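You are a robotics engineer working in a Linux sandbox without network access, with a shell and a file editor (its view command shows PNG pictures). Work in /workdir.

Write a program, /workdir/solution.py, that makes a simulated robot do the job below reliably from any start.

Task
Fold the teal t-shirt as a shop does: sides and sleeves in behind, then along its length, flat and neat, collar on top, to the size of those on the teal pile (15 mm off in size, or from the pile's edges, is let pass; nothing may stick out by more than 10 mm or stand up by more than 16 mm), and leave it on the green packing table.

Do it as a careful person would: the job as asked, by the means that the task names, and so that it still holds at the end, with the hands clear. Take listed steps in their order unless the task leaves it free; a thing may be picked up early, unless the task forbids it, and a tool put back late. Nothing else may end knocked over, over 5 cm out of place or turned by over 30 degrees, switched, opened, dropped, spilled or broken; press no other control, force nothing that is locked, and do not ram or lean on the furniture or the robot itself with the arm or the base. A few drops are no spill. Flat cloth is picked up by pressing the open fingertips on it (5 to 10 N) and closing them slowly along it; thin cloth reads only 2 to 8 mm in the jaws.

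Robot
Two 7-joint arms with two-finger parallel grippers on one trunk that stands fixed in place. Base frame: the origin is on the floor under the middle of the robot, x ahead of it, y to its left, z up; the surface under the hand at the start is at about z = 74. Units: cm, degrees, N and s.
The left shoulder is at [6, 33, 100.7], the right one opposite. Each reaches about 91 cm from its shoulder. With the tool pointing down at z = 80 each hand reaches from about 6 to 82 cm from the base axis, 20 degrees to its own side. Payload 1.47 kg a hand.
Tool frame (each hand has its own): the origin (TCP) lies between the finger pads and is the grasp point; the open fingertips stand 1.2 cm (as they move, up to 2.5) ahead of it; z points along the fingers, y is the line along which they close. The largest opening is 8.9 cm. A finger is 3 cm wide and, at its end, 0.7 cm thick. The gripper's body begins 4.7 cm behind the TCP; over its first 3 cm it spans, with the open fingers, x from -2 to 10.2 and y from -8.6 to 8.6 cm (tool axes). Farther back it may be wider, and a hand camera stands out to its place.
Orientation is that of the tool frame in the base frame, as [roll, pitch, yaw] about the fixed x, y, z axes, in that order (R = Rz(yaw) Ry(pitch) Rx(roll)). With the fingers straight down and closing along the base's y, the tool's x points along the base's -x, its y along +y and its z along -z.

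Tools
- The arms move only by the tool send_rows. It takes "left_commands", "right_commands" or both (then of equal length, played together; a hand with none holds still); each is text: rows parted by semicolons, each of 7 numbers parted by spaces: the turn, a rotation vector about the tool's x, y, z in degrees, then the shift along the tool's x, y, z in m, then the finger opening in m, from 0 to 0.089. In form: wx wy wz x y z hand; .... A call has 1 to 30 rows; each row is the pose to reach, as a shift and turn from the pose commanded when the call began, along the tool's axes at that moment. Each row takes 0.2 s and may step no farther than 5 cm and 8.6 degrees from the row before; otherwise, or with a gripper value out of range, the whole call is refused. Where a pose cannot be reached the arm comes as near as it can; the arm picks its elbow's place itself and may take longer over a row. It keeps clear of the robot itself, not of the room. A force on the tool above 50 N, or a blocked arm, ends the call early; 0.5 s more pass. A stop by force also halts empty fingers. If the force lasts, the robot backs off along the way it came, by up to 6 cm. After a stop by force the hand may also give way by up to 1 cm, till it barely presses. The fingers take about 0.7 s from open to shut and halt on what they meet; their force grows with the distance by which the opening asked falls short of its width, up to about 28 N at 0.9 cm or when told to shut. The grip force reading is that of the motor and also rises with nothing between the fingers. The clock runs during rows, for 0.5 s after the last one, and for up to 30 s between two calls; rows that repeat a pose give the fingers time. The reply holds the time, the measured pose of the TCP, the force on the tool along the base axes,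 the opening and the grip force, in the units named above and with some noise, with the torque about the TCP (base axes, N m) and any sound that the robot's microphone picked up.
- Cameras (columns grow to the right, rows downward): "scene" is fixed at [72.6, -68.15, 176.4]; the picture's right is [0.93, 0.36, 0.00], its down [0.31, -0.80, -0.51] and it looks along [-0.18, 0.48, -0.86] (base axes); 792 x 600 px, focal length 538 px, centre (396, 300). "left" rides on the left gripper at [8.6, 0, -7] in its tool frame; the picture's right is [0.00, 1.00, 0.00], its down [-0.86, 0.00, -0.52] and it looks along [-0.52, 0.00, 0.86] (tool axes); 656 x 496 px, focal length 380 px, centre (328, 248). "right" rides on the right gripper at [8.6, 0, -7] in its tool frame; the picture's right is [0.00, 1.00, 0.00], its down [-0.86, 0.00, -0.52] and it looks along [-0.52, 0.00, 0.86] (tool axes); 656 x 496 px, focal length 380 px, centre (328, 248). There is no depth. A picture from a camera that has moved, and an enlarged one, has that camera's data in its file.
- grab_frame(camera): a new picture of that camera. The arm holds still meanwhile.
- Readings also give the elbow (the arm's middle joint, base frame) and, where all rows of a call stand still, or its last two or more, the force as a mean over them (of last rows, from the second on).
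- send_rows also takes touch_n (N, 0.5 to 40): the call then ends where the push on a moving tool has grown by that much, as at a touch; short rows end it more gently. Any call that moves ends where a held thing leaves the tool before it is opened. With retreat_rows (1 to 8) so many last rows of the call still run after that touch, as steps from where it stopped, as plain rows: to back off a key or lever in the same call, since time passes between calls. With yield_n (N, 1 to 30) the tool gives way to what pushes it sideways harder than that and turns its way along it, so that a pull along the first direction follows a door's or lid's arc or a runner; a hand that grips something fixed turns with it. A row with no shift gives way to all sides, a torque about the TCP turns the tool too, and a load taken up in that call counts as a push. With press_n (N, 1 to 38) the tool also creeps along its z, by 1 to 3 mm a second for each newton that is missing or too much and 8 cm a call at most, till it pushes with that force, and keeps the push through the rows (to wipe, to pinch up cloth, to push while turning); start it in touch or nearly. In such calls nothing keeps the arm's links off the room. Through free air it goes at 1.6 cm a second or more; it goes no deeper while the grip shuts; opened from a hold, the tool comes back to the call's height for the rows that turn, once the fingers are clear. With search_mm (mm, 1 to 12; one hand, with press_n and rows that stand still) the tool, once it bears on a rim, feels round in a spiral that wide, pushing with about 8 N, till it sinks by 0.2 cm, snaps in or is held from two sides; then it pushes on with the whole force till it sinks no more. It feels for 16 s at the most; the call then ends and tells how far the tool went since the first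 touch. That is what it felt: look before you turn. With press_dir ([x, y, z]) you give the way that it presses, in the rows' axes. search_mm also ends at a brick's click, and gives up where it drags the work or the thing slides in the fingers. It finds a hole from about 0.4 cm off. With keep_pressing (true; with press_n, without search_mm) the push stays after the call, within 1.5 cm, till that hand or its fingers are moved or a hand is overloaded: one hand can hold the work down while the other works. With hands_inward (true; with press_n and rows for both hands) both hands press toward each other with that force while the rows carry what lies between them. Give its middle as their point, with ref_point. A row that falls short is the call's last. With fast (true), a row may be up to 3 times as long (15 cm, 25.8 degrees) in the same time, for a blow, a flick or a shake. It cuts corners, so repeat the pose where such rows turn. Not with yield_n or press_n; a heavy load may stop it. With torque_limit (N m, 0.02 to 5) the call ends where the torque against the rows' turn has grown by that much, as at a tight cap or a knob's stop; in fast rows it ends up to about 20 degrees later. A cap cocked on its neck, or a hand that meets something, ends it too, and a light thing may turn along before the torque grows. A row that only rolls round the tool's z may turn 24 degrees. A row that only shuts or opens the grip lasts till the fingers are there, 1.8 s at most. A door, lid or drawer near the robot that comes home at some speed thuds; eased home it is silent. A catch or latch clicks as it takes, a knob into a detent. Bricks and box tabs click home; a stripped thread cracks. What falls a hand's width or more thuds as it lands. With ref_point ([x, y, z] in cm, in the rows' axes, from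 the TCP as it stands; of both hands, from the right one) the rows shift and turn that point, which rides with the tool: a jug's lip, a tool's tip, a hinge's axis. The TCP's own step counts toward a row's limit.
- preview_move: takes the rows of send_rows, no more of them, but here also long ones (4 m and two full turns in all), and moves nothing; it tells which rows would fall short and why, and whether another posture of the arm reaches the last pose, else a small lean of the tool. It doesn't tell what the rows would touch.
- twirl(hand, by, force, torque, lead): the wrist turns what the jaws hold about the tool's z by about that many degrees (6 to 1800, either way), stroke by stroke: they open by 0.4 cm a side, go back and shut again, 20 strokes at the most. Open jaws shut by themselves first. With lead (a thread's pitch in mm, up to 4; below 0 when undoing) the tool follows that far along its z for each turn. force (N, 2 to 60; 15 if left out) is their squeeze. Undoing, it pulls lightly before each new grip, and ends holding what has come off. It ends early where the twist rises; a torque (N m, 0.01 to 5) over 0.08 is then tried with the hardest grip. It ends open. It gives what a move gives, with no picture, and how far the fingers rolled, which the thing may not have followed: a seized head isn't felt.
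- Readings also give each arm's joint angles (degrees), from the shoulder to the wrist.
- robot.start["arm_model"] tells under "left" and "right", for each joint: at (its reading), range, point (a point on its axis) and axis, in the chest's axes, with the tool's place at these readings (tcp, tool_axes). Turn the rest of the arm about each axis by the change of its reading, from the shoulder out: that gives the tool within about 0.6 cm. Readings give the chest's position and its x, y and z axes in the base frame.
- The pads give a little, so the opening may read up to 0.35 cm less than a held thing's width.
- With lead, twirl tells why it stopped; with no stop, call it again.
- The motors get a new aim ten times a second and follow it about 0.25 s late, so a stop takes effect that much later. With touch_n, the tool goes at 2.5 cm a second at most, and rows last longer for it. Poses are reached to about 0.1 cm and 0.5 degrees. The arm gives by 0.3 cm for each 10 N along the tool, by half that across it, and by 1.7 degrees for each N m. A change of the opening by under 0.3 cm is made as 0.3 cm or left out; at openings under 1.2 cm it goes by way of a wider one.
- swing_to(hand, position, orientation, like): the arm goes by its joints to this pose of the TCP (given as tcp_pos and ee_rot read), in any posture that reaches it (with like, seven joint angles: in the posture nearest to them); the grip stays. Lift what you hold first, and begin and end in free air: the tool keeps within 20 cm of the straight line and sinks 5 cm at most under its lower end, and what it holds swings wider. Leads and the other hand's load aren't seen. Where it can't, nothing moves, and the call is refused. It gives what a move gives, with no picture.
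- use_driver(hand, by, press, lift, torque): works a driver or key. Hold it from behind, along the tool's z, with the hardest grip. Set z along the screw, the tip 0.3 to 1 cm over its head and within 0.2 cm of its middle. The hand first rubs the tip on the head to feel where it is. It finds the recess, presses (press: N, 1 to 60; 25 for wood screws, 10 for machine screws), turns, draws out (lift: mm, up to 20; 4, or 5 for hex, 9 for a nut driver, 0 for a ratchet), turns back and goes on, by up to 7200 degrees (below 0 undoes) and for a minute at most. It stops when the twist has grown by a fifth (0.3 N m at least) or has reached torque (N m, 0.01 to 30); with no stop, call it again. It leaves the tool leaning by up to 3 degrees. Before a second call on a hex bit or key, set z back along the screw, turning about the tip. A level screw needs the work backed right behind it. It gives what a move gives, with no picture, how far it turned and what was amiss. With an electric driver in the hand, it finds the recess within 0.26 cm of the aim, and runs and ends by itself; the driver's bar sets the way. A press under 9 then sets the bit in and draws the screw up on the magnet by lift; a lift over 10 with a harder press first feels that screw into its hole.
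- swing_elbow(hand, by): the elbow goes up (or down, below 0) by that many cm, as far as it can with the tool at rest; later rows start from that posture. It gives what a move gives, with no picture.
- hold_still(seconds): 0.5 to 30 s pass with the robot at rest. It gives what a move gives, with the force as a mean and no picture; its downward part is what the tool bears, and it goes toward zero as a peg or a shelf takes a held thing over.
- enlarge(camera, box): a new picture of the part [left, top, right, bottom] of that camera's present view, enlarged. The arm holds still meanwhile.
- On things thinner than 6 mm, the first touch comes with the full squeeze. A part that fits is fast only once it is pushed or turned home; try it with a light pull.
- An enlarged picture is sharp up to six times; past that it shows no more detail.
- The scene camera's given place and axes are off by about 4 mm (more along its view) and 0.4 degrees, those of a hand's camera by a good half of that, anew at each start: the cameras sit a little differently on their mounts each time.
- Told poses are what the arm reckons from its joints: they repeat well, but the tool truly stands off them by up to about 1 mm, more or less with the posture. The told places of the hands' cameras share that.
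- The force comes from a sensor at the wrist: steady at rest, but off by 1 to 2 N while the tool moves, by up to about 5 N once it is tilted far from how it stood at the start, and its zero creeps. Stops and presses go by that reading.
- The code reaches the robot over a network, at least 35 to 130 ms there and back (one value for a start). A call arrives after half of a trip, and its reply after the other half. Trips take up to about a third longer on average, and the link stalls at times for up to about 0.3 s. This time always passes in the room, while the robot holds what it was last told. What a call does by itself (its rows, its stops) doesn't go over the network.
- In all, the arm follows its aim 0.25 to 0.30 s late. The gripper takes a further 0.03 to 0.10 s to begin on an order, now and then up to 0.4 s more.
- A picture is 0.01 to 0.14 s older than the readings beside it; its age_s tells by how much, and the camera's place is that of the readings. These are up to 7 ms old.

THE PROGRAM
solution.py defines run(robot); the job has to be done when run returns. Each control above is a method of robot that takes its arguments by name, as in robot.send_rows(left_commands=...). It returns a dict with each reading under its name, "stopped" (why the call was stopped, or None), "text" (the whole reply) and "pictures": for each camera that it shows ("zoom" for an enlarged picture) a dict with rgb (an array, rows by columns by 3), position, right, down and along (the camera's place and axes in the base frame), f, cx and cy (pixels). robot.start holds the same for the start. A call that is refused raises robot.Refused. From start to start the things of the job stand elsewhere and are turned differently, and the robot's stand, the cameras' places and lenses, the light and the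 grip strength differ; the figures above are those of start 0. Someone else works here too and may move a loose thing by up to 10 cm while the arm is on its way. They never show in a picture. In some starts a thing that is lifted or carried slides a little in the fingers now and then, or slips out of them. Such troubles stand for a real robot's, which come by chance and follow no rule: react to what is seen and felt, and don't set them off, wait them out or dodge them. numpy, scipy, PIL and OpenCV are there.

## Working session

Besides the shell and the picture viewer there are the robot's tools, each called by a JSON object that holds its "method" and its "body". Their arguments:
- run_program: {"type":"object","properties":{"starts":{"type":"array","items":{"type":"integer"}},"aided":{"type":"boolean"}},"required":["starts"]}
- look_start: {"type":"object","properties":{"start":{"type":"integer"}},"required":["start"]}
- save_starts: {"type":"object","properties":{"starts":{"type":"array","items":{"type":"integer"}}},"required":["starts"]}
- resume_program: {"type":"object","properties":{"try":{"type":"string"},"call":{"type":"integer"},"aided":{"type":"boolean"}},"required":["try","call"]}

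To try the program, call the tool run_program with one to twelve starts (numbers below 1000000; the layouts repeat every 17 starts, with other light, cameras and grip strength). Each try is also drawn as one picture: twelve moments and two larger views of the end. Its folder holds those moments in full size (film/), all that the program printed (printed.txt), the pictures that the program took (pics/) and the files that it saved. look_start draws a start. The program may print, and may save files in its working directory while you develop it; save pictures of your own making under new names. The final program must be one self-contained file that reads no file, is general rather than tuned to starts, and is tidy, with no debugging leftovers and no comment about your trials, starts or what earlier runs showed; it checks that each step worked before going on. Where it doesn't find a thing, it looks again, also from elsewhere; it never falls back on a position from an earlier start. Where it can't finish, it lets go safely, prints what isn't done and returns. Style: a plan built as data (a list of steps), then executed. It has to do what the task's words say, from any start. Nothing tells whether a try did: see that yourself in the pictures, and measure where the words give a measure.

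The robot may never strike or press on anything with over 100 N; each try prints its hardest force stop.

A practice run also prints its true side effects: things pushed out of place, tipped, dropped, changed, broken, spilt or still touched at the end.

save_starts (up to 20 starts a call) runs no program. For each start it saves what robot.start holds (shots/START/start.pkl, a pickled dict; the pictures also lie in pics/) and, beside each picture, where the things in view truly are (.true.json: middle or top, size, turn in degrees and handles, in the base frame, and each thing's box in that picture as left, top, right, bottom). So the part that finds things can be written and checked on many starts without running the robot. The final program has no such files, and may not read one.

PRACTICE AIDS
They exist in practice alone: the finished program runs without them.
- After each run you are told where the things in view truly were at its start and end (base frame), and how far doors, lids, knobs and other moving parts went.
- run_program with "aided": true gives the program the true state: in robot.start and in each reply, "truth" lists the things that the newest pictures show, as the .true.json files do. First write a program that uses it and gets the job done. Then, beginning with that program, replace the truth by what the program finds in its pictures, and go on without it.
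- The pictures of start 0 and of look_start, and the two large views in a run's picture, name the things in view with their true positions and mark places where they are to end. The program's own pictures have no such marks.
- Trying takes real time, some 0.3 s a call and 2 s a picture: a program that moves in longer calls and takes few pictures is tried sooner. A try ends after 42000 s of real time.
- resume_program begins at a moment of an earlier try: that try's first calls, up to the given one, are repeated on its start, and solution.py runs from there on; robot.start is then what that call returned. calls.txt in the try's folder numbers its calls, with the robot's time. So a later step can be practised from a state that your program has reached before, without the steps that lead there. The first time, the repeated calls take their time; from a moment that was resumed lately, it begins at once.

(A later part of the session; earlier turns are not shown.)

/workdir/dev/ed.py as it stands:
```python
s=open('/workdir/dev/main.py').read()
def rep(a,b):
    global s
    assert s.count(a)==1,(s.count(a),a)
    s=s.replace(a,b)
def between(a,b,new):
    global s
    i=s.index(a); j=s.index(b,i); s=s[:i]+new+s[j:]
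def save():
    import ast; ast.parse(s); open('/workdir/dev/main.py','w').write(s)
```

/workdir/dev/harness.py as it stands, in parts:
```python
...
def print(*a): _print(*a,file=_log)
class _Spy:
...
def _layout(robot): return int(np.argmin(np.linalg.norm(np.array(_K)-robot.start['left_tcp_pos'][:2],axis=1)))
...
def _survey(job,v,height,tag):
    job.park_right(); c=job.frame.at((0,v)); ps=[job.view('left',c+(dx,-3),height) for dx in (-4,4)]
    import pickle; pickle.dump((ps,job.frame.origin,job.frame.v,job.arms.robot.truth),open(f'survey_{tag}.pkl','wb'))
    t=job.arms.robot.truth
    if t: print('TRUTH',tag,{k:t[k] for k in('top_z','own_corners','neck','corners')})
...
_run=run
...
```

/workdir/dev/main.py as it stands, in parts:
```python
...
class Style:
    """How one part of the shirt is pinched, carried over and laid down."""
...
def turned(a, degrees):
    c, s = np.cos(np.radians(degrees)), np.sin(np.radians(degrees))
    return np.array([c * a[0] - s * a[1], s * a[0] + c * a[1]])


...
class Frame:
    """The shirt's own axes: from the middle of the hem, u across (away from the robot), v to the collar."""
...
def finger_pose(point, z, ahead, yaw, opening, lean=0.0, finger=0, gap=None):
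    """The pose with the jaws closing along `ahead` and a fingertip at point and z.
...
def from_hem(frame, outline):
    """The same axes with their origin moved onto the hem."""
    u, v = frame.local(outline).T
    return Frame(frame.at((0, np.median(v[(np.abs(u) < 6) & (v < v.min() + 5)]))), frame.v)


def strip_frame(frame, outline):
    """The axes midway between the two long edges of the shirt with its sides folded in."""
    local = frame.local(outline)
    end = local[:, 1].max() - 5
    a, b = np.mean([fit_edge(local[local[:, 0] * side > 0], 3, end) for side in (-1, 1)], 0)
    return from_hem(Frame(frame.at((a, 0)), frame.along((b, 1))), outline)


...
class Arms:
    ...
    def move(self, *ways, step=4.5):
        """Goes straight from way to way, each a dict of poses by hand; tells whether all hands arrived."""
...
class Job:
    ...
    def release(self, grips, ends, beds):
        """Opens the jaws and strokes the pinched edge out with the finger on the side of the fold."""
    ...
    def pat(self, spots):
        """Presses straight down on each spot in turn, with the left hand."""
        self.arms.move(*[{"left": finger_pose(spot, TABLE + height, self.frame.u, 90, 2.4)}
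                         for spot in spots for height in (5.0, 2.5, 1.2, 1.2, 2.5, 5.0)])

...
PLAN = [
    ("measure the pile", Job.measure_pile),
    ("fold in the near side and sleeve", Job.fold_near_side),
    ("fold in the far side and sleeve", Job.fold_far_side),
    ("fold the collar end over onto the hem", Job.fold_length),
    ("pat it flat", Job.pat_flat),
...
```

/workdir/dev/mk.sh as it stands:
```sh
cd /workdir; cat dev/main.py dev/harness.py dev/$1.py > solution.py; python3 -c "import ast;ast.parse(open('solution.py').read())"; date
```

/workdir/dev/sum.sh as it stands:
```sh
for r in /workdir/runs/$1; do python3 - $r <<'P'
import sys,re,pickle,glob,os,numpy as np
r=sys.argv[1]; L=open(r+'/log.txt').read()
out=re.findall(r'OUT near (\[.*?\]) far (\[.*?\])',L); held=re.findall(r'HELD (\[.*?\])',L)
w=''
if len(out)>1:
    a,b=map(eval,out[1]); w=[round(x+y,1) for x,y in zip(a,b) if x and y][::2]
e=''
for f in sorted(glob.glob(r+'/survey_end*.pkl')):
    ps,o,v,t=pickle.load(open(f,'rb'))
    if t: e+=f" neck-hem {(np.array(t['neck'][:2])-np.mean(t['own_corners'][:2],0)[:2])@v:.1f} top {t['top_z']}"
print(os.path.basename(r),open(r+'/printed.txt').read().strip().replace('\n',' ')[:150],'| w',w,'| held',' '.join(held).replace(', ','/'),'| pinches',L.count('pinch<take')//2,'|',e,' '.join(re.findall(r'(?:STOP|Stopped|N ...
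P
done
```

View /workdir/pics/pre.png

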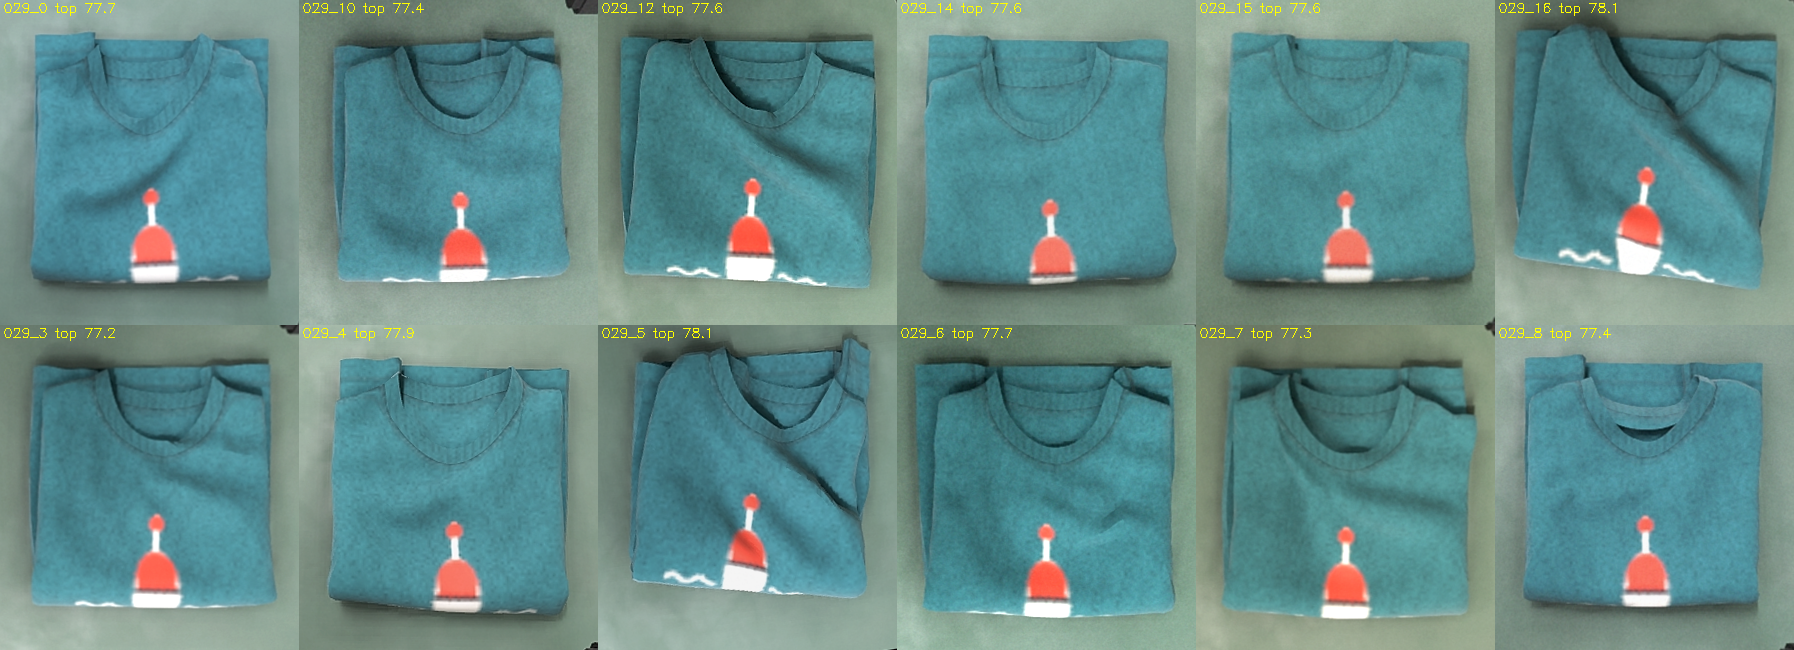

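```bash
cd /workdir; for s in 5 12 16 6 10 3 7 0 4 8 14 15; do echo == $s; grep -E 'HELD|TRUTH pre' runs/029_start$s/log.txt | tail -2 | cut -c1-190; grep -A2 'carry<fold ' runs/029_start$s/log.txt | tail -2 | cut -c1-100; done; ls runs/029_start5/pics | grep png | tr '\n' ' '; cat dev/mont.py
```

```text
== 5
HELD [0.59, 0.4] neck [45.4, 2.9, 76.8] mid [44.0, 3.5, 75.2]
TRUTH pre {'top_z': 78.1, 'own_corners': [[53.4, -8.2, 75.7], [43.9, -6.6, 75.5], [48.4, 2.8, 75.2], [39.5, 3.7, 75.1]], 'neck': [47.0, -5.7, 74.6], 'corners': [[34.7, 7.7, 76.8], [36.8, -8.
     l [52.27, 1.71, 78.8] [180, 0, 8] F [-0.3, 0.5, 0.7] gap 0.59 gf 10.0 q [-21, 62, 72, 102, -64,
     r [37.16, -0.74, 78.56] [-180, 0, -173] F [1.2, 0.2, 0.9] gap 0.4 gf 28.1 q [42, 14, 4, 133, -2
== 12
HELD [0.64, 0.56] neck [41.6, 2.3, 76.7] mid [41.8, 3.5, 75.1]
TRUTH pre {'top_z': 77.6, 'own_corners': [[46.9, -6.9, 75.7], [36.6, -7.4, 75.2], [45.7, 2.4, 75.0], [38.9, 0.7, 74.5]], 'neck': [42.2, -5.7, 74.6], 'corners': [[32.3, 10.5, 75.0], [32.1, -7
     l [50.32, 0.51, 78.66] [-180, 0, 0] F [-1.0, 0.2, 0.6] gap 0.64 gf 15.1 q [-18, 56, 68, 105, -6
     r [33.37, 0.04, 78.77] [180, 0, -180] F [0.8, 0.1, 0.1] gap 0.56 gf 17.6 q [46, 11, 4, 138, -2,
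== 16
HELD [0.63, 0.59] neck [41.4, 2.5, 76.6] mid [41.9, 3.7, 75.1]
TRUTH pre {'top_z': 78.1, 'own_corners': [[47.8, -7.1, 75.2], [36.7, -7.8, 75.5], [46.0, 1.8, 75.8], [39.1, 0.4, 74.6]], 'neck': [42.3, -6.2, 74.6], 'corners': [[32.1, 8.9, 74.4], [32.3, -8.
     l [50.6, 0.85, 78.71] [-180, 0, 1] F [-0.6, 0.3, 0.5] gap 0.63 gf 14.9 q [-19, 56, 68, 105, -60
     r [33.52, 0.01, 78.73] [180, 0, -179] F [0.6, 0.5, 0.8] gap 0.59 gf 13.7 q [47, 11, 3, 137, -1,
== 6
HELD [0.72, 0.49] neck [41.6, 3.2, 76.5] mid [41.9, 3.6, 75.2]
TRUTH pre {'top_z': 77.7, 'own_corners': [[47.7, -7.1, 75.3], [36.3, -7.3, 75.6], [45.5, 2.8, 74.9], [39.2, 1.8, 74.5]], 'neck': [42.3, -5.2, 74.6], 'corners': [[32.6, 10.7, 77.1], [31.8, -7
     l [50.71, 0.95, 78.59] [-180, 0, 1] F [-1.1, 0.2, 0.3] gap 0.72 gf 10.9 q [-19, 56, 68, 105, -6
     r [33.35, 0.4, 78.81] [180, 0, -180] F [0.3, 0.2, 0.5] gap 0.49 gf 22.9 q [46, 11, 4, 137, -2, 
== 10
HELD [0.61, 0.57] neck [42.3, 1.4, 76.4] mid [41.6, 3.0, 75.2]
TRUTH pre {'top_z': 77.4, 'own_corners': [[44.5, -7.4, 75.7], [37.5, -6.8, 75.6], [45.6, 1.9, 75.7], [37.2, 0.7, 75.1]], 'neck': [42.1, -5.6, 74.6], 'corners': [[32.4, -7.1, 74.3], [49.7, -7
     l [49.61, -0.44, 78.61] [-180, 0, 0] F [-1.0, 0.3, 0.8] gap 0.61 gf 16.9 q [-19, 61, 72, 104, -
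     r [33.86, -0.34, 78.71] [-180, 0, 180] F [0.9, 0.4, 0.8] gap 0.57 gf 19.0 q [46, 11, 4, 137, -1
== 3
HELD [0.59, 0.64] neck [41.7, 2.0, 76.4] mid [41.7, 3.5, 75.2]
TRUTH pre {'top_z': 77.2, 'own_corners': [[46.5, -7.3, 75.1], [37.1, -6.7, 75.7], [45.6, 2.0, 75.4], [39.1, 3.9, 74.5]], 'neck': [42.1, -5.2, 74.6], 'corners': [[32.6, 11.3, 74.4], [32.3, -7
     l [49.6, 0.13, 78.59] [-180, 0, 0] F [-0.8, 0.5, 0.5] gap 0.59 gf 19.7 q [-18, 56, 67, 106, -59
     r [33.41, 0.02, 78.64] [180, 0, 179] F [1.0, 0.6, 0.6] gap 0.64 gf 12.8 q [46, 11, 4, 138, -1, 
== 7
HELD [0.71, 0.53] neck [41.3, 3.2, 76.8] mid [41.8, 3.5, 75.2]
TRUTH pre {'top_z': 77.3, 'own_corners': [[46.6, -7.1, 75.6], [37.7, -6.8, 75.5], [45.3, 2.8, 75.1], [39.7, 0.7, 74.6]], 'neck': [41.6, -5.1, 74.6], 'corners': [[32.2, 10.6, 74.6], [32.9, -7
     l [50.75, 0.93, 78.65] [-180, 0, 0] F [-1.3, 0.1, 1.2] gap 0.71 gf 9.6 q [-19, 57, 68, 104, -60
     r [32.98, 0.28, 78.74] [-180, 0, -179] F [0.9, 0.5, 0.9] gap 0.53 gf 13.4 q [47, 11, 4, 138, -2
== 0
HELD [0.51, 0.63] neck [41.7, 22.1, 76.4] mid [41.4, 20.7, 75.2]
TRUTH pre {'top_z': 77.7, 'own_corners': [[37.1, 31.2, 75.7], [44.6, 30.9, 75.6], [38.0, 21.6, 74.5], [44.9, 22.3, 75.3]], 'neck': [41.2, 29.3, 74.6], 'corners': [[32.5, 31.1, 75.3], [32.7, 
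     l [49.44, 24.39, 78.66] [180, 0, 1] F [-1.0, -0.4, 0.8] gap 0.51 gf 28.4 q [-56, 34, 68, 131, -
     r [33.4, 23.52, 78.63] [-180, 0, -179] F [1.0, -0.3, 0.9] gap 0.63 gf 10.4 q [71, 43, -9, 86, 7
== 4
HELD [0.48, 0.69] neck [41.6, 21.5, 76.8] mid [41.4, 20.7, 75.2]
TRUTH pre {'top_z': 77.9, 'own_corners': [[37.4, 31.7, 75.6], [44.6, 30.8, 75.6], [36.9, 22.2, 74.9], [44.5, 21.8, 75.4]], 'neck': [41.5, 29.7, 74.6], 'corners': [[32.6, 13.9, 76.6], [49.9, 
     l [49.53, 24.12, 78.68] [180, 0, 0] F [-0.6, -0.2, 0.5] gap 0.48 gf 27.8 q [-55, 34, 67, 131, -
     r [33.06, 23.46, 78.68] [-180, 0, -179] F [1.2, -0.1, 0.8] gap 0.69 gf 9.2 q [71, 43, -8, 87, 7
== 8
HELD [0.63, 0.59] neck [41.7, 22.1, 76.6] mid [41.2, 20.8, 75.2]
TRUTH pre {'top_z': 77.4, 'own_corners': [[36.6, 31.6, 75.6], [44.8, 31.1, 75.6], [37.3, 23.0, 74.6], [44.2, 22.0, 75.4]], 'neck': [41.6, 27.8, 74.6], 'corners': [[32.2, 31.4, 75.2], [32.2, 
     l [49.51, 24.44, 78.62] [-180, 0, 1] F [-1.2, -0.4, 0.6] gap 0.63 gf 11.2 q [-54, 31, 65, 131, 
     r [32.94, 23.85, 78.6] [-180, 0, -179] F [0.9, -0.5, 0.8] gap 0.59 gf 14.2 q [71, 43, -8, 85, 7
== 14
HELD [0.53, 0.68] neck [42.1, 21.5, 76.4] mid [41.9, 20.7, 75.3]
TRUTH pre {'top_z': 77.6, 'own_corners': [[37.0, 31.5, 75.6], [45.7, 31.3, 75.4], [38.7, 21.9, 74.5], [44.1, 22.0, 75.0]], 'neck': [41.4, 29.2, 74.6], 'corners': [[32.6, 31.6, 75.2], [33.1, 
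     l [50.39, 23.96, 78.68] [180, 0, 1] F [-0.7, -0.4, 0.5] gap 0.53 gf 26.0 q [-54, 36, 66, 129, -
     r [33.5, 23.25, 78.68] [180, 0, -179] F [1.3, -0.5, 0.6] gap 0.68 gf 12.0 q [70, 42, -8, 87, 7,
== 15
HELD [0.6, 0.68] neck [41.4, 22.4, 76.8] mid [41.9, 20.6, 75.2]
TRUTH pre {'top_z': 77.6, 'own_corners': [[37.6, 31.1, 75.7], [46.0, 30.7, 75.4], [38.8, 22.0, 74.5], [45.5, 21.8, 75.1]], 'neck': [41.5, 29.4, 74.6], 'corners': [[33.1, 31.4, 74.3], [32.6, 
     l [50.12, 24.41, 78.57] [180, 0, 0] F [-0.8, 0.0, 0.5] gap 0.6 gf 13.4 q [-55, 36, 67, 130, -48
     r [33.32, 24.15, 78.69] [-180, 0, -180] F [1.4, -0.5, 0.4] gap 0.68 gf 21.1 q [70, 44, -8, 84, 
000_left.png 000_right.png 000_scene.png 003_right.png 005_right.png 008_right.png 010_right.png 014_left.png 016_left.png 017_right.png 025_left.png 026_right.png 034_left.png 036_left.png 037_right.png 044_left.png 045_right.png 052_left.png 054_left.png 057_left.png 062_left.png 063_right.png 070_left.png 071_right.png 078_left.png 081_left.png 083_left.png 093_left.png 095_left.png import sys,glob,os
from PIL import Image, ImageDraw
# mont.py cols width run:idx,idx ...   (idx = order among the program's pictures; negative from the end; none = all)
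cols=int(sys.argv[1]); w=int(sys.argv[2]); fs=[]
for a in sys.argv[3:]:
    r,_,ids=a.partition(':')
    runs=sorted(glob.glob(f'/workdir/runs/{r}')) or sorted(glob.glob(f'/workdir/runs/{r}*'))
    for run in runs:
        al=[f for f in sorted(glob.glob(f'{run}/pics/*.png')) if '/000_' not in f]
        for i in (ids.split(',') if ids else range(len(al))):
            try: fs.append(al[int(i)])
            except ValueError: fs.append(sorted(glob.glob(f'{run}/{i}'))[0])
            except IndexError: fs.append(None)
h=int(w*.757); W=Image.new('RGB',(w*cols,h*((len(fs)+cols-1)//cols)))
for j,f in enumerate(fs):
    if not f: continue
    im=Image.open(f).convert('RGB'); k=min(w/im.width,h/im.height); im=im.resize((int(im.width*k),int(im.height*k)),Image.LANCZOS); ImageDraw.Draw(im).text((4,4),f.split('/')[3]+' '+os.path.basename(f),fill=(255,255,0)); W.paste(im,((j%cols)*w,(j//cols)*h))
W.save('/workdir/pics/m.png'); print(W.size)
```

View /workdir/runs/029_start5/film.png

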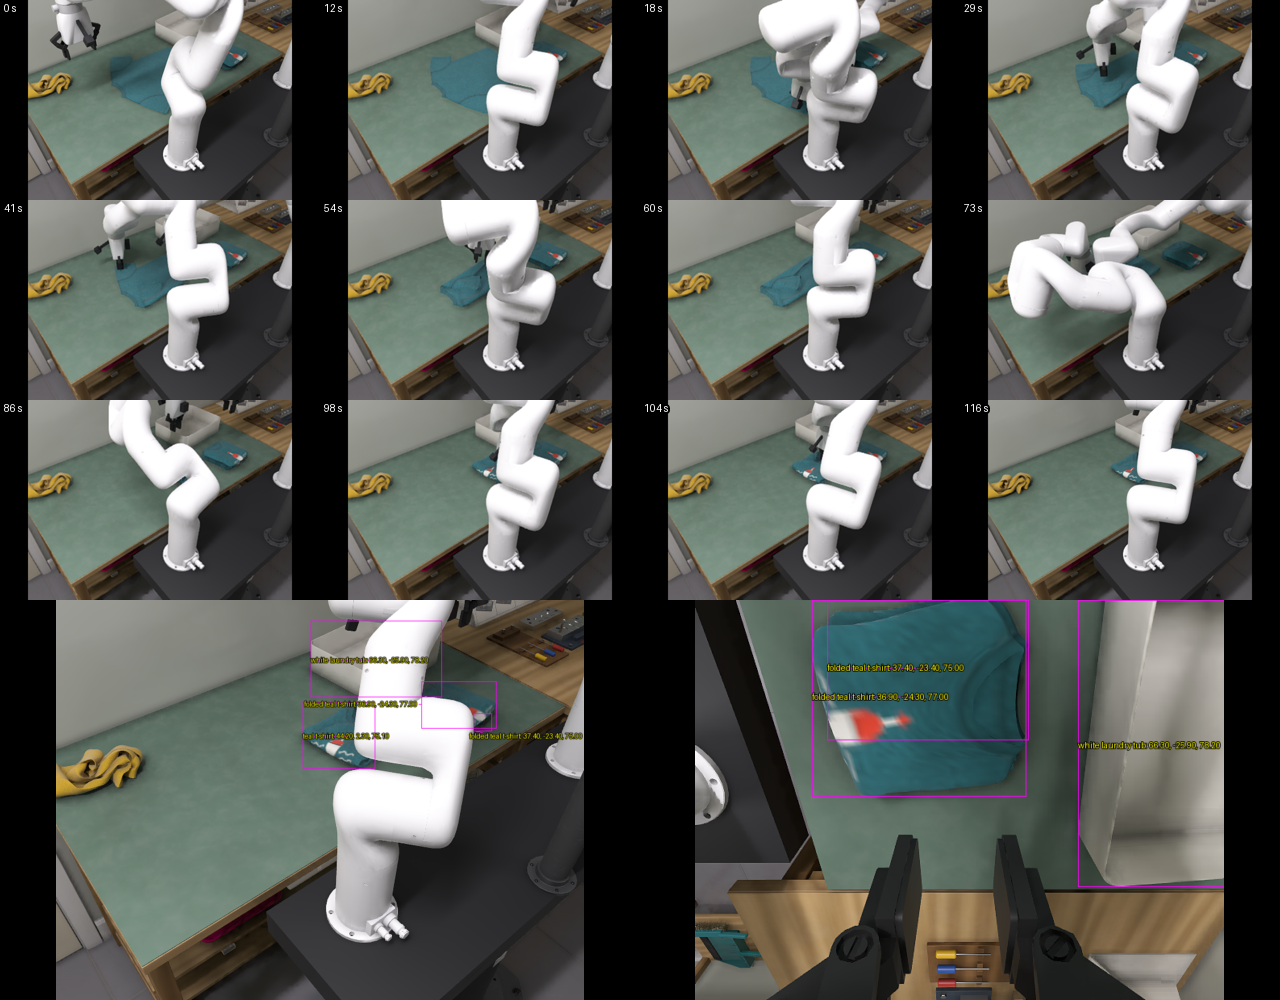

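```bash
cd /workdir; python3 dev/mont.py 4 440 029_start5:8,9 029_start12:8,9 029_start16:20,21 029_start12:20,21 029_start10:20,21 029_start0:20,21
```

```text
(1760, 999)
```

View /workdir/pics/m.png

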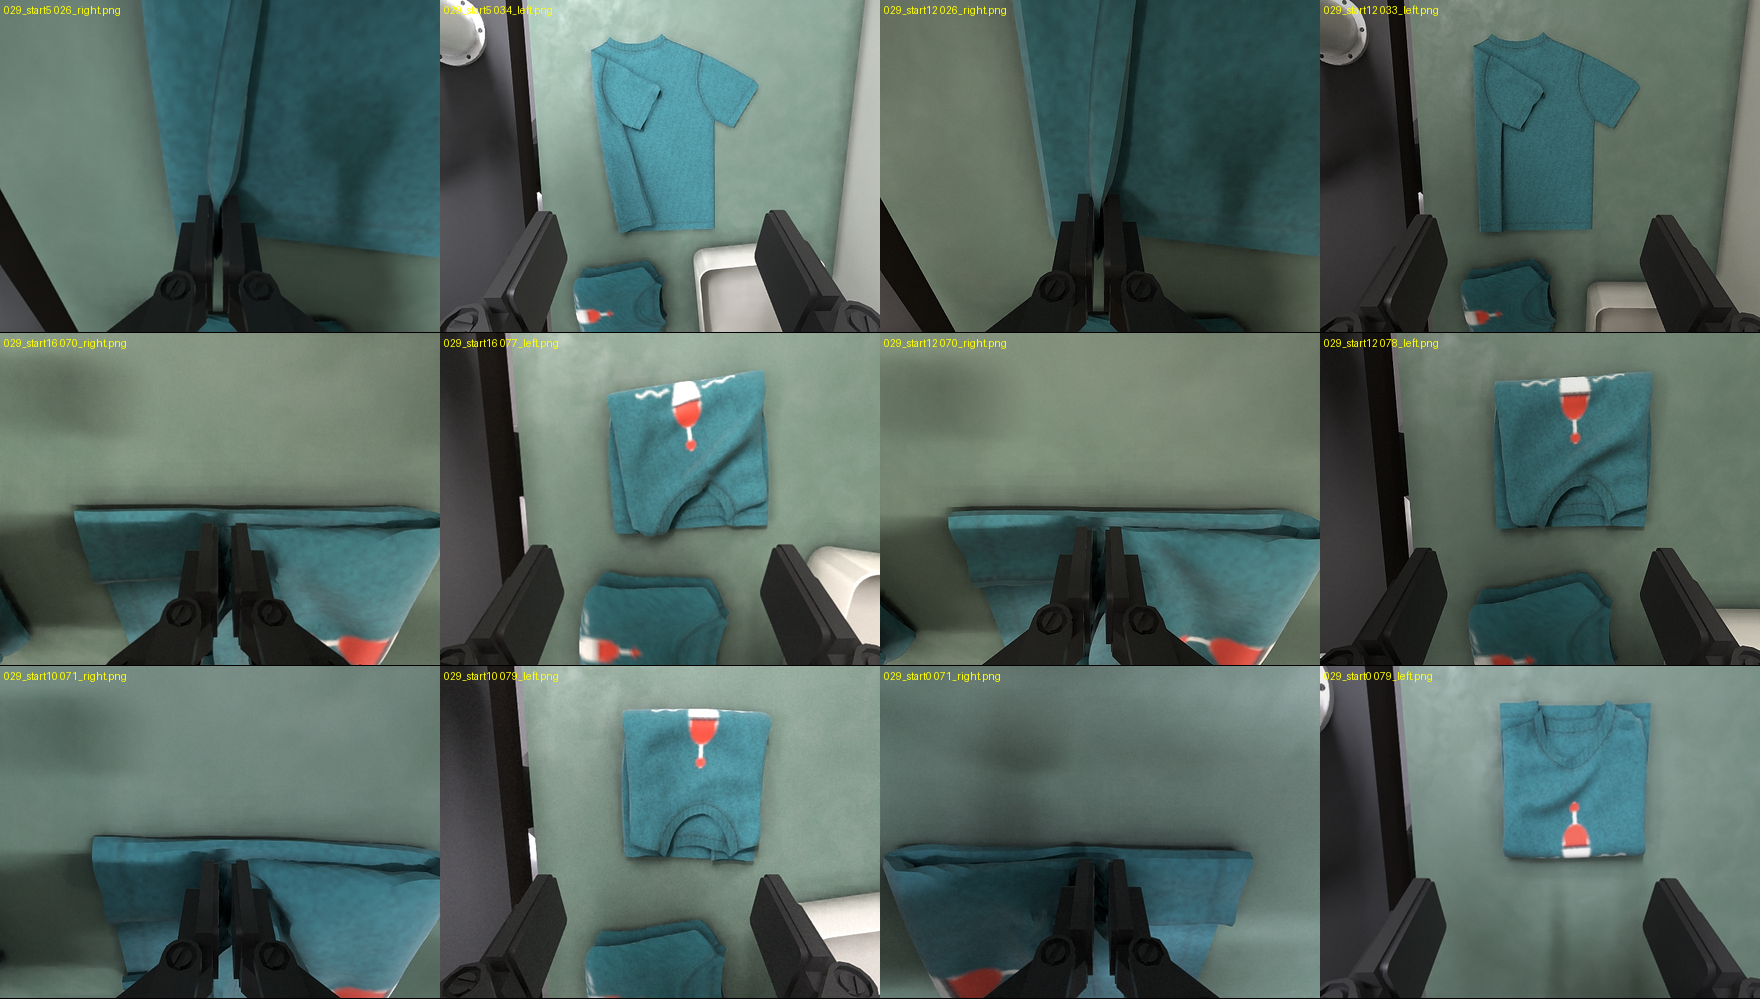

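```bash
cd /workdir; cp dev/main.py dev/main_v3.py; cat > /tmp/p2.py <<'E'
import sys; sys.path.insert(0,'/workdir/dev')
import ed
from ed import rep,between,save
between("    stroke: tuple ","SHOULDER_INSET =",'''    pin: float       # how far behind the place of release one finger holds the cloth down for smoothing
    low: float       # height of that finger over what the part is laid on
    sweep: float     # how far from it the other finger strokes the pinched edge out
    rise: float      # tilt of the hand meanwhile, which keeps the stroking finger light


HEM = Style(opening=3.0, lap=0.0, tilt=0, least=0.12, arc=2.3, slack=0.5, lean=10, pin=1.6, low=0.5, sweep=5.5, rise=7)
CUFF = Style(opening=3.0, lap=0.35, tilt=0, least=0.32, arc=5.0, slack=1.7, lean=0, pin=4.0, low=0.4, sweep=7.5, rise=5)
SHOULDER = Style(opening=4.1, lap=1.1, tilt=-6, least=0.12, arc=8.0, slack=0.55, lean=0, pin=5.5, low=0.3, sweep=8.8, rise=7)
''')
between("    def release(self","    def pat(",'''    def release(self, grips, ends, beds):
        """Opens the jaws, pins the cloth with the finger on the side of the fold and strokes the edge out with the other."""
        tracks = {}
        for hand, g in grips.items():
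            (point, ahead), s = ends[hand], g.style
            off = [(0.4, 1.1, 2.0), (1.0, 1.3, 3.0), (1.0, 2.5, 3.0), (1.0, 4.5, 3.0)]
            on = [(4.5, 1.3), (2.2, 1.3), (s.low, 1.3), *[(s.low, gap) for gap in np.linspace(1.3, s.sweep, 10)],
                  (s.low, s.sweep), (2.2, s.sweep), (5.0, s.sweep)]
            path = [(*step, s.lean) for step in off] + [(s.pin, *step, -s.rise) for step in on]
            tracks[hand] = [finger_pose(point - ahead * back, beds[hand] + z, ahead, g.yaw, opening, lean, finger=-1)
                            for back, z, opening, lean in path]
        self.arms.move(*[dict(zip(tracks, poses)) for poses in zip(*tracks.values())])

''')
# robust frame of the packet
rep('''def side_grips(''','''def packet_frame(frame, outline):
    """The axes of the folded shirt, along the sides of the smallest box round it."""
    middle, _, angle = cv2.minAreaRect(outline.astype(np.float32))
    v = max((turned((1, 0), angle + turn) for turn in range(0, 360, 90)), key=lambda axis: axis @ frame.v)
    return from_hem(Frame(middle, v), outline)


def side_grips(''')
rep('''TABLE + 1.2)
        self.frame = strip_frame(self.frame, outline)''','''TABLE + 1.2)
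        self.frame = packet_frame(self.frame, outline)''')
save()
E
python3 /tmp/p2.py
cat > dev/e18.py <<'E'
def run(robot):
    k=_layout(robot); print('layout',k)
    PLAN.insert(3,('s',_strip)); PLAN.insert(5,('e0',lambda j:_survey(j,9.5,34,'pre'))); PLAN.append(('e',_end))
    _run(_Spy(robot))
E
bash dev/mk.sh e18
```

```text
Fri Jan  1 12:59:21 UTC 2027
```

{"method": "run_program", "body": {"starts": [5,16,12,10,6,3,4,8,0,14], "aided": true}}

```text
start 5: the program ran to its end; ended at 119 s after 77 calls; force stops 0; side effects: none; picture: runs/030_start5/film.png
truly, at the start (base frame, cm): green packing table top [52.4, 8.0, 74.0], turned 90.0 degrees; teal t-shirt middle [47.7, 13.5, 74.2], its own corners (two of the hem, then the upper outer ends) [[61.5, -7.9, 74.2], [31.5, -6.1, 74.3], [25.3, 25.0, 74.3], [71.3, 22.2, 74.3]], the middle of its top edge [48.8, 31.5, 74.2], 100% lying open; folded teal t-shirt middle [36.9, -24.3, 77.0], turned -83.0 degrees; folded teal t-shirt middle [37.4, -23.4, 75.0], turned -85.0 degrees; yellow polishing cloth middle [68.5, 55.1, 76.3], its own corners [[65.3, 56.4, 74.7], [66.2, 48.8, 74.1], [70.3, 59.1, 78.3], [73.0, 69.0, 73.7]], 22% lying open; white laundry tub middle [66.3, -25.9, 78.2], turned -84.0 degrees
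truly, at the end (base frame, cm): green packing table top [52.4, 8.0, 74.0], turned 90.0 degrees; teal t-shirt middle [41.6, 3.4, 75.0], its own corners (two of the hem, then the upper outer ends) [[45.2, -7.2, 75.6], [36.7, -7.2, 75.2], [45.7, 2.8, 75.6], [37.2, 2.1, 74.7]], the middle of its top edge [42.2, -4.7, 74.6], 31% lying open; folded teal t-shirt middle [36.9, -24.3, 77.0], turned -83.0 degrees; folded teal t-shirt middle [37.4, -23.4, 75.0], turned -85.0 degrees; white laundry tub middle [66.3, -25.9, 78.2], turned -84.0 degrees

start 16: the program ran to its end; ended at 118 s after 77 calls; force stops 0; side effects: none; picture: runs/030_start16/film.png
truly, at the start (base frame, cm): green packing table top [52.4, 8.0, 74.0], turned 90.0 degrees; teal t-shirt middle [47.7, 13.5, 74.2], its own corners (two of the hem, then the upper outer ends) [[61.0, -8.2, 74.2], [31.0, -5.7, 74.3], [25.6, 25.5, 74.3], [71.5, 21.7, 74.3]], the middle of its top edge [49.2, 31.4, 74.2], 100% lying open; yellow polishing cloth middle [68.5, 55.1, 76.3], its own corners [[65.3, 56.4, 74.7], [66.2, 48.8, 74.1], [70.3, 59.1, 78.3], [73.0, 69.0, 73.7]], 22% lying open; folded teal t-shirt middle [37.2, -23.3, 77.0], turned -94.0 degrees; folded teal t-shirt middle [37.8, -22.8, 75.0], turned -97.0 degrees; white laundry tub middle [68.4, -26.9, 78.2], turned -98.0 degrees
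truly, at the end (base frame, cm): green packing table top [52.4, 8.0, 74.0], turned 90.0 degrees; teal t-shirt middle [41.5, 3.4, 74.9], its own corners (two of the hem, then the upper outer ends) [[46.9, -7.4, 75.6], [35.7, -7.2, 75.6], [45.4, 3.2, 75.3], [38.8, 1.7, 74.5]], the middle of its top edge [41.8, -4.8, 74.6], 33% lying open; folded teal t-shirt middle [37.2, -23.3, 77.0], turned -94.0 degrees; folded teal t-shirt middle [37.8, -22.8, 75.0], turned -97.0 degrees; white laundry tub middle [68.4, -26.9, 78.2], turned -98.0 degrees

start 12: the program ran to its end; ended at 121 s after 77 calls; force stops 0; side effects: none; picture: runs/030_start12/film.png
truly, at the start (base frame, cm): green packing table top [52.5, 8.0, 74.0], turned 90.0 degrees; teal t-shirt middle [47.7, 13.5, 74.2], its own corners (two of the hem, then the upper outer ends) [[61.7, -7.8, 74.2], [31.6, -6.2, 74.3], [25.3, 24.8, 74.3], [71.3, 22.4, 74.3]], the middle of its top edge [48.7, 31.5, 74.2], 100% lying open; folded teal t-shirt middle [38.5, -24.0, 77.0], turned -80.0 degrees; folded teal t-shirt middle [38.9, -23.1, 75.0], turned -82.0 degrees; yellow polishing cloth middle [68.5, 55.1, 76.3], its own corners [[65.3, 56.3, 74.7], [66.2, 48.7, 74.1], [70.3, 59.1, 78.3], [73.0, 68.9, 73.7]], 22% lying open
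truly, at the end (base frame, cm): green packing table top [52.5, 8.0, 74.0], turned 90.0 degrees; teal t-shirt middle [41.9, 2.9, 75.0], its own corners (two of the hem, then the upper outer ends) [[46.8, -7.7, 75.1], [36.5, -7.1, 75.4], [46.0, 2.0, 75.3], [38.5, 2.3, 74.5]], the middle of its top edge [41.5, -5.7, 74.6], 32% lying open; folded teal t-shirt middle [38.5, -24.0, 77.0], turned -80.0 degrees; folded teal t-shirt middle [38.9, -23.1, 75.0], turned -82.0 degrees; white laundry tub middle [67.8, -34.8, 78.2], turned -90.0 degrees

start 10: the program ran to its end; ended at 126 s after 77 calls; force stops 0; side effects: none; picture: runs/030_start10/film.png
truly, at the start (base frame, cm): green packing table top [52.5, 8.0, 74.0], turned 90.0 degrees; teal t-shirt middle [47.7, 13.5, 74.2], its own corners (two of the hem, then the upper outer ends) [[64.4, -5.7, 74.2], [34.3, -8.2, 74.3], [23.9, 21.7, 74.3], [69.8, 25.5, 74.3]], the middle of its top edge [46.2, 31.4, 74.2], 100% lying open; folded teal t-shirt middle [37.0, -26.3, 77.0], turned -84.0 degrees; folded teal t-shirt middle [37.6, -25.5, 75.0], turned -86.0 degrees; white laundry tub middle [67.2, -28.2, 78.2], turned -82.0 degrees
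truly, at the end (base frame, cm): green packing table top [52.5, 8.0, 74.0], turned 90.0 degrees; teal t-shirt middle [41.4, 3.0, 75.0], its own corners (two of the hem, then the upper outer ends) [[45.0, -8.1, 75.4], [36.1, -7.0, 75.2], [45.4, 2.2, 75.6], [36.4, 2.1, 74.8]], the middle of its top edge [42.6, -5.6, 74.6], 30% lying open; folded teal t-shirt middle [37.0, -26.3, 77.0], turned -84.0 degrees; folded teal t-shirt middle [37.6, -25.5, 75.0], turned -86.0 degrees; white laundry tub middle [67.2, -28.2, 78.2], turned -82.0 degrees

start 6: the program ran to its end; ended at 125 s after 77 calls; force stops 0; side effects: none; picture: runs/030_start6/film.png
truly, at the start (base frame, cm): green packing table top [52.4, 8.0, 74.0], turned 90.0 degrees; teal t-shirt middle [47.7, 13.5, 74.2], its own corners (two of the hem, then the upper outer ends) [[63.6, -6.3, 74.2], [33.5, -7.6, 74.3], [24.2, 22.6, 74.3], [70.2, 24.6, 74.3]], the middle of its top edge [46.9, 31.5, 74.2], 100% lying open; folded teal t-shirt middle [39.7, -23.3, 77.0], turned -85.0 degrees; folded teal t-shirt middle [40.3, -22.7, 75.0], turned -88.0 degrees
truly, at the end (base frame, cm): green packing table top [52.4, 8.0, 74.0], turned 90.0 degrees; teal t-shirt middle [41.9, 3.0, 74.9], its own corners (two of the hem, then the upper outer ends) [[45.0, -6.4, 75.3], [36.8, -7.2, 75.6], [45.5, 1.5, 75.2], [38.8, 0.6, 74.6]], the middle of its top edge [41.7, -5.6, 74.6], 32% lying open; folded teal t-shirt middle [39.7, -23.3, 77.0], turned -85.0 degrees; folded teal t-shirt middle [40.3, -22.7, 75.0], turned -88.0 degrees; white laundry tub middle [68.3, -29.2, 78.2], turned -91.0 degrees

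start 3: the program ran to its end; ended at 129 s after 79 calls; force stops 0; side effects: none; picture: runs/030_start3/film.png
truly, at the start (base frame, cm): green packing table top [57.4, 8.0, 74.0], turned 90.0 degrees; teal t-shirt middle [52.7, 13.5, 74.2], its own corners (two of the hem, then the upper outer ends) [[66.6, -7.9, 74.2], [36.5, -6.1, 74.3], [30.3, 25.0, 74.3], [76.3, 22.3, 74.3]], the middle of its top edge [53.8, 31.5, 74.2], 100% lying open; folded teal t-shirt middle [42.0, -23.2, 77.0], turned -92.0 degrees; folded teal t-shirt middle [42.5, -22.7, 75.0], turned -95.0 degrees; yellow polishing cloth middle [73.5, 55.2, 76.3], its own corners [[70.3, 56.4, 74.7], [71.2, 48.8, 74.1], [75.3, 59.2, 78.3], [78.0, 69.0, 73.7]], 22% lying open
truly, at the end (base frame, cm): green packing table top [57.4, 8.0, 74.0], turned 90.0 degrees; teal t-shirt middle [41.9, 3.1, 75.0], its own corners (two of the hem, then the upper outer ends) [[47.3, -7.7, 75.2], [37.8, -7.3, 75.3], [45.4, 2.2, 75.2], [42.3, 2.1, 74.5]], the middle of its top edge [41.7, -5.2, 74.6], 31% lying open; folded teal t-shirt middle [42.0, -23.2, 77.0], turned -92.0 degrees; folded teal t-shirt middle [42.5, -22.7, 75.0], turned -95.0 degrees; white laundry tub middle [72.2, -31.5, 78.2], turned -91.0 degrees

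start 4: the program ran to its end; ended at 121 s after 77 calls; force stops 0; side effects: none; picture: runs/030_start4/film.png
truly, at the start (base frame, cm): green packing table top [52.4, 8.0, 74.0], turned 90.0 degrees; teal t-shirt middle [47.7, 12.6, 74.2], its own corners (two of the hem, then the upper outer ends) [[33.2, 33.5, 74.2], [63.3, 32.6, 74.3], [70.4, 1.7, 74.3], [24.4, 3.1, 74.3]], the middle of its top edge [47.1, -5.5, 74.2], 100% lying open; folded teal t-shirt middle [35.7, -23.9, 77.0], turned -91.0 degrees; folded teal t-shirt middle [36.2, -23.4, 75.0], turned -94.0 degrees; yellow polishing cloth middle [68.5, 55.1, 76.3], its own corners [[65.3, 56.4, 74.7], [66.2, 48.8, 74.1], [70.3, 59.1, 78.3], [73.0, 69.0, 73.7]], 22% lying open; white laundry tub middle [66.5, -27.5, 78.2], turned -76.0 degrees
truly, at the end (base frame, cm): green packing table top [52.4, 8.0, 74.0], turned 90.0 degrees; teal t-shirt middle [41.1, 20.7, 75.0], its own corners (two of the hem, then the upper outer ends) [[35.7, 31.5, 75.1], [42.8, 30.8, 75.2], [35.1, 19.9, 75.1], [44.4, 22.4, 75.4]], the middle of its top edge [41.1, 29.3, 74.6], 29% lying open; folded teal t-shirt middle [35.7, -23.9, 77.0], turned -91.0 degrees; folded teal t-shirt middle [36.2, -23.4, 75.0], turned -94.0 degrees; white laundry tub middle [66.5, -27.5, 78.2], turned -76.0 degrees

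start 8: the program ran to its end; ended at 124 s after 77 calls; force stops 0; side effects: none; picture: runs/030_start8/film.png
truly, at the start (base frame, cm): green packing table top [52.4, 8.0, 74.0], turned 90.0 degrees; teal t-shirt middle [47.7, 12.6, 74.2], its own corners (two of the hem, then the upper outer ends) [[32.9, 33.2, 74.2], [63.0, 32.8, 74.3], [70.6, 2.1, 74.3], [24.5, 2.7, 74.3]], the middle of its top edge [47.5, -5.5, 74.2], 100% lying open; folded teal t-shirt middle [36.7, -23.5, 77.0], turned -104.0 degrees; white laundry tub middle [65.0, -31.7, 78.2], turned -87.0 degrees; yellow polishing cloth middle [68.5, 55.1, 76.3], its own corners [[65.3, 56.4, 74.7], [66.2, 48.8, 74.1], [70.3, 59.1, 78.3], [73.0, 69.0, 73.7]], 22% lying open
truly, at the end (base frame, cm): green packing table top [52.4, 8.0, 74.0], turned 90.0 degrees; teal t-shirt middle [41.8, 20.8, 75.0], its own corners (two of the hem, then the upper outer ends) [[36.8, 31.3, 75.8], [45.8, 30.6, 75.0], [38.3, 22.5, 74.5], [44.5, 22.2, 74.9]], the middle of its top edge [41.8, 29.3, 74.6], 30% lying open; folded teal t-shirt middle [36.7, -23.5, 77.0], turned -104.0 degrees; folded teal t-shirt middle [37.1, -23.1, 75.0], turned -106.0 degrees; white laundry tub middle [65.0, -31.7, 78.2], turned -87.0 degrees

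start 0: the program ran to its end; ended at 116 s after 77 calls; force stops 0; side effects: none; picture: runs/030_start0/film.png
truly, at the start (base frame, cm): green packing table top [52.5, 8.0, 74.0], turned 90.0 degrees; teal t-shirt middle [47.7, 12.5, 74.2], its own corners (two of the hem, then the upper outer ends) [[34.4, 34.2, 74.2], [64.4, 31.7, 74.3], [69.8, 0.5, 74.3], [23.9, 4.4, 74.3]], the middle of its top edge [46.1, -5.4, 74.2], 100% lying open; folded teal t-shirt middle [37.1, -25.9, 77.0], turned -77.0 degrees; folded teal t-shirt middle [37.5, -25.0, 75.0], turned -80.0 degrees; yellow polishing cloth middle [68.5, 55.1, 76.3], its own corners [[65.3, 56.3, 74.7], [66.2, 48.7, 74.1], [70.3, 59.1, 78.3], [73.0, 68.9, 73.7]], 22% lying open
truly, at the end (base frame, cm): green packing table top [52.5, 8.0, 74.0], turned 90.0 degrees; teal t-shirt middle [43.2, 23.2, 75.1], its own corners (two of the hem, then the upper outer ends) [[35.7, 32.0, 75.7], [44.1, 33.3, 75.1], [40.9, 24.2, 74.5], [46.0, 25.2, 75.2]], the middle of its top edge [41.6, 31.4, 74.6], 30% lying open; folded teal t-shirt middle [37.1, -25.9, 77.0], turned -77.0 degrees; folded teal t-shirt middle [37.5, -25.0, 75.0], turned -80.0 degrees; white laundry tub middle [68.3, -32.9, 78.2], turned -95.0 degrees

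start 14: the program ran to its end; ended at 126 s after 77 calls; force stops 0; side effects: none; picture: runs/030_start14/film.png
truly, at the start (base frame, cm): green packing table top [52.4, 8.0, 74.0], turned 90.0 degrees; teal t-shirt middle [47.7, 12.6, 74.2], its own corners (two of the hem, then the upper outer ends) [[33.8, 33.9, 74.2], [63.9, 32.1, 74.3], [70.1, 1.1, 74.3], [24.1, 3.8, 74.3]], the middle of its top edge [46.6, -5.4, 74.2], 100% lying open; folded teal t-shirt middle [33.9, -23.9, 77.0], turned -87.0 degrees; folded teal t-shirt middle [34.5, -23.4, 75.0], turned -90.0 degrees; white laundry tub middle [69.0, -31.4, 78.2], turned -95.0 degrees
truly, at the end (base frame, cm): green packing table top [52.4, 8.0, 74.0], turned 90.0 degrees; teal t-shirt middle [41.7, 21.6, 75.0], its own corners (two of the hem, then the upper outer ends) [[37.3, 31.4, 75.0], [46.1, 32.6, 75.6], [37.6, 20.8, 74.6], [45.0, 23.8, 75.2]], the middle of its top edge [42.2, 29.8, 74.6], 32% lying open; folded teal t-shirt middle [33.9, -23.9, 77.0], turned -87.0 degrees; folded teal t-shirt middle [34.5, -23.4, 75.0], turned -90.0 degrees; white laundry tub middle [69.0, -31.4, 78.2], turned -95.0 degrees
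```

```bash
cd /workdir; bash dev/sum.sh '030_*'; python3 dev/show.py strip '030_*'; python3 dev/show.py pre '030_*'
```

```text
030_start0  | w [18.0, 18.0, 18.3, 18.3, 18.1] | held [0.51/0.48] [0.45/0.51] [0.6/0.6] | pinches 3 |  neck-hem 1.6 top 77.8 
030_start10  | w [17.8, 17.8, 17.5, 17.1, 16.3] | held [0.34/0.42] [0.34/0.34] [0.57/0.57] | pinches 3 |  neck-hem 2.0 top 77.0 
030_start12  | w [18.8, 18.5, 18.5, 18.1, 17.9] | held [0.35/0.35] [0.4/0.32] [0.45/0.64] | pinches 3 |  neck-hem 1.7 top 77.0 
030_start14  | w [17.9, 18.1, 18.2, 17.5, 17.4] | held [0.35/0.4] [0.35/0.35] [0.6/0.75] | pinches 3 |  neck-hem 2.2 top 76.8 
030_start16  | w [18.6, 18.8, 18.5, 18.4, 18.4] | held [0.49/0.53] [0.43/0.49] [0.73/0.63] | pinches 3 |  neck-hem 2.5 top 77.0 
030_start3  | w [17.9, 18.3, 18.1, 18.1, 18.0] | held [0.36/0.39] [0.36/0.39] [0.53/0.64] | pinches 3 |  neck-hem 2.3 top 76.9 
030_start4  | w [16.9, 17.4, 17.3, 17.1, 16.7] | held [0.28/0.32] [0.48/0.39] [0.64/0.6] | pinches 3 |  neck-hem 1.9 top 77.0 
030_start5  | w [17.9, 17.9, 17.5, 17.4, 16.9] | held [0.33/0.33] [0.35/0.35] [0.68/0.44] | pinches 3 |  neck-hem 2.5 top 76.8 
030_start6  | w [17.4, 18.2, 18.2, 18.3, 18.2] | held [0.49/0.41] [0.43/0.49] [0.67/0.72] | pinches 3 |  neck-hem 1.2 top 76.7 
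030_start8  | w [18.3, 18.2, 18.2, 18.2, 18.0] | held [0.35/0.49] [0.49/0.32] [0.63/0.53] | pinches 3 |  neck-hem 1.7 top 77.0 
```

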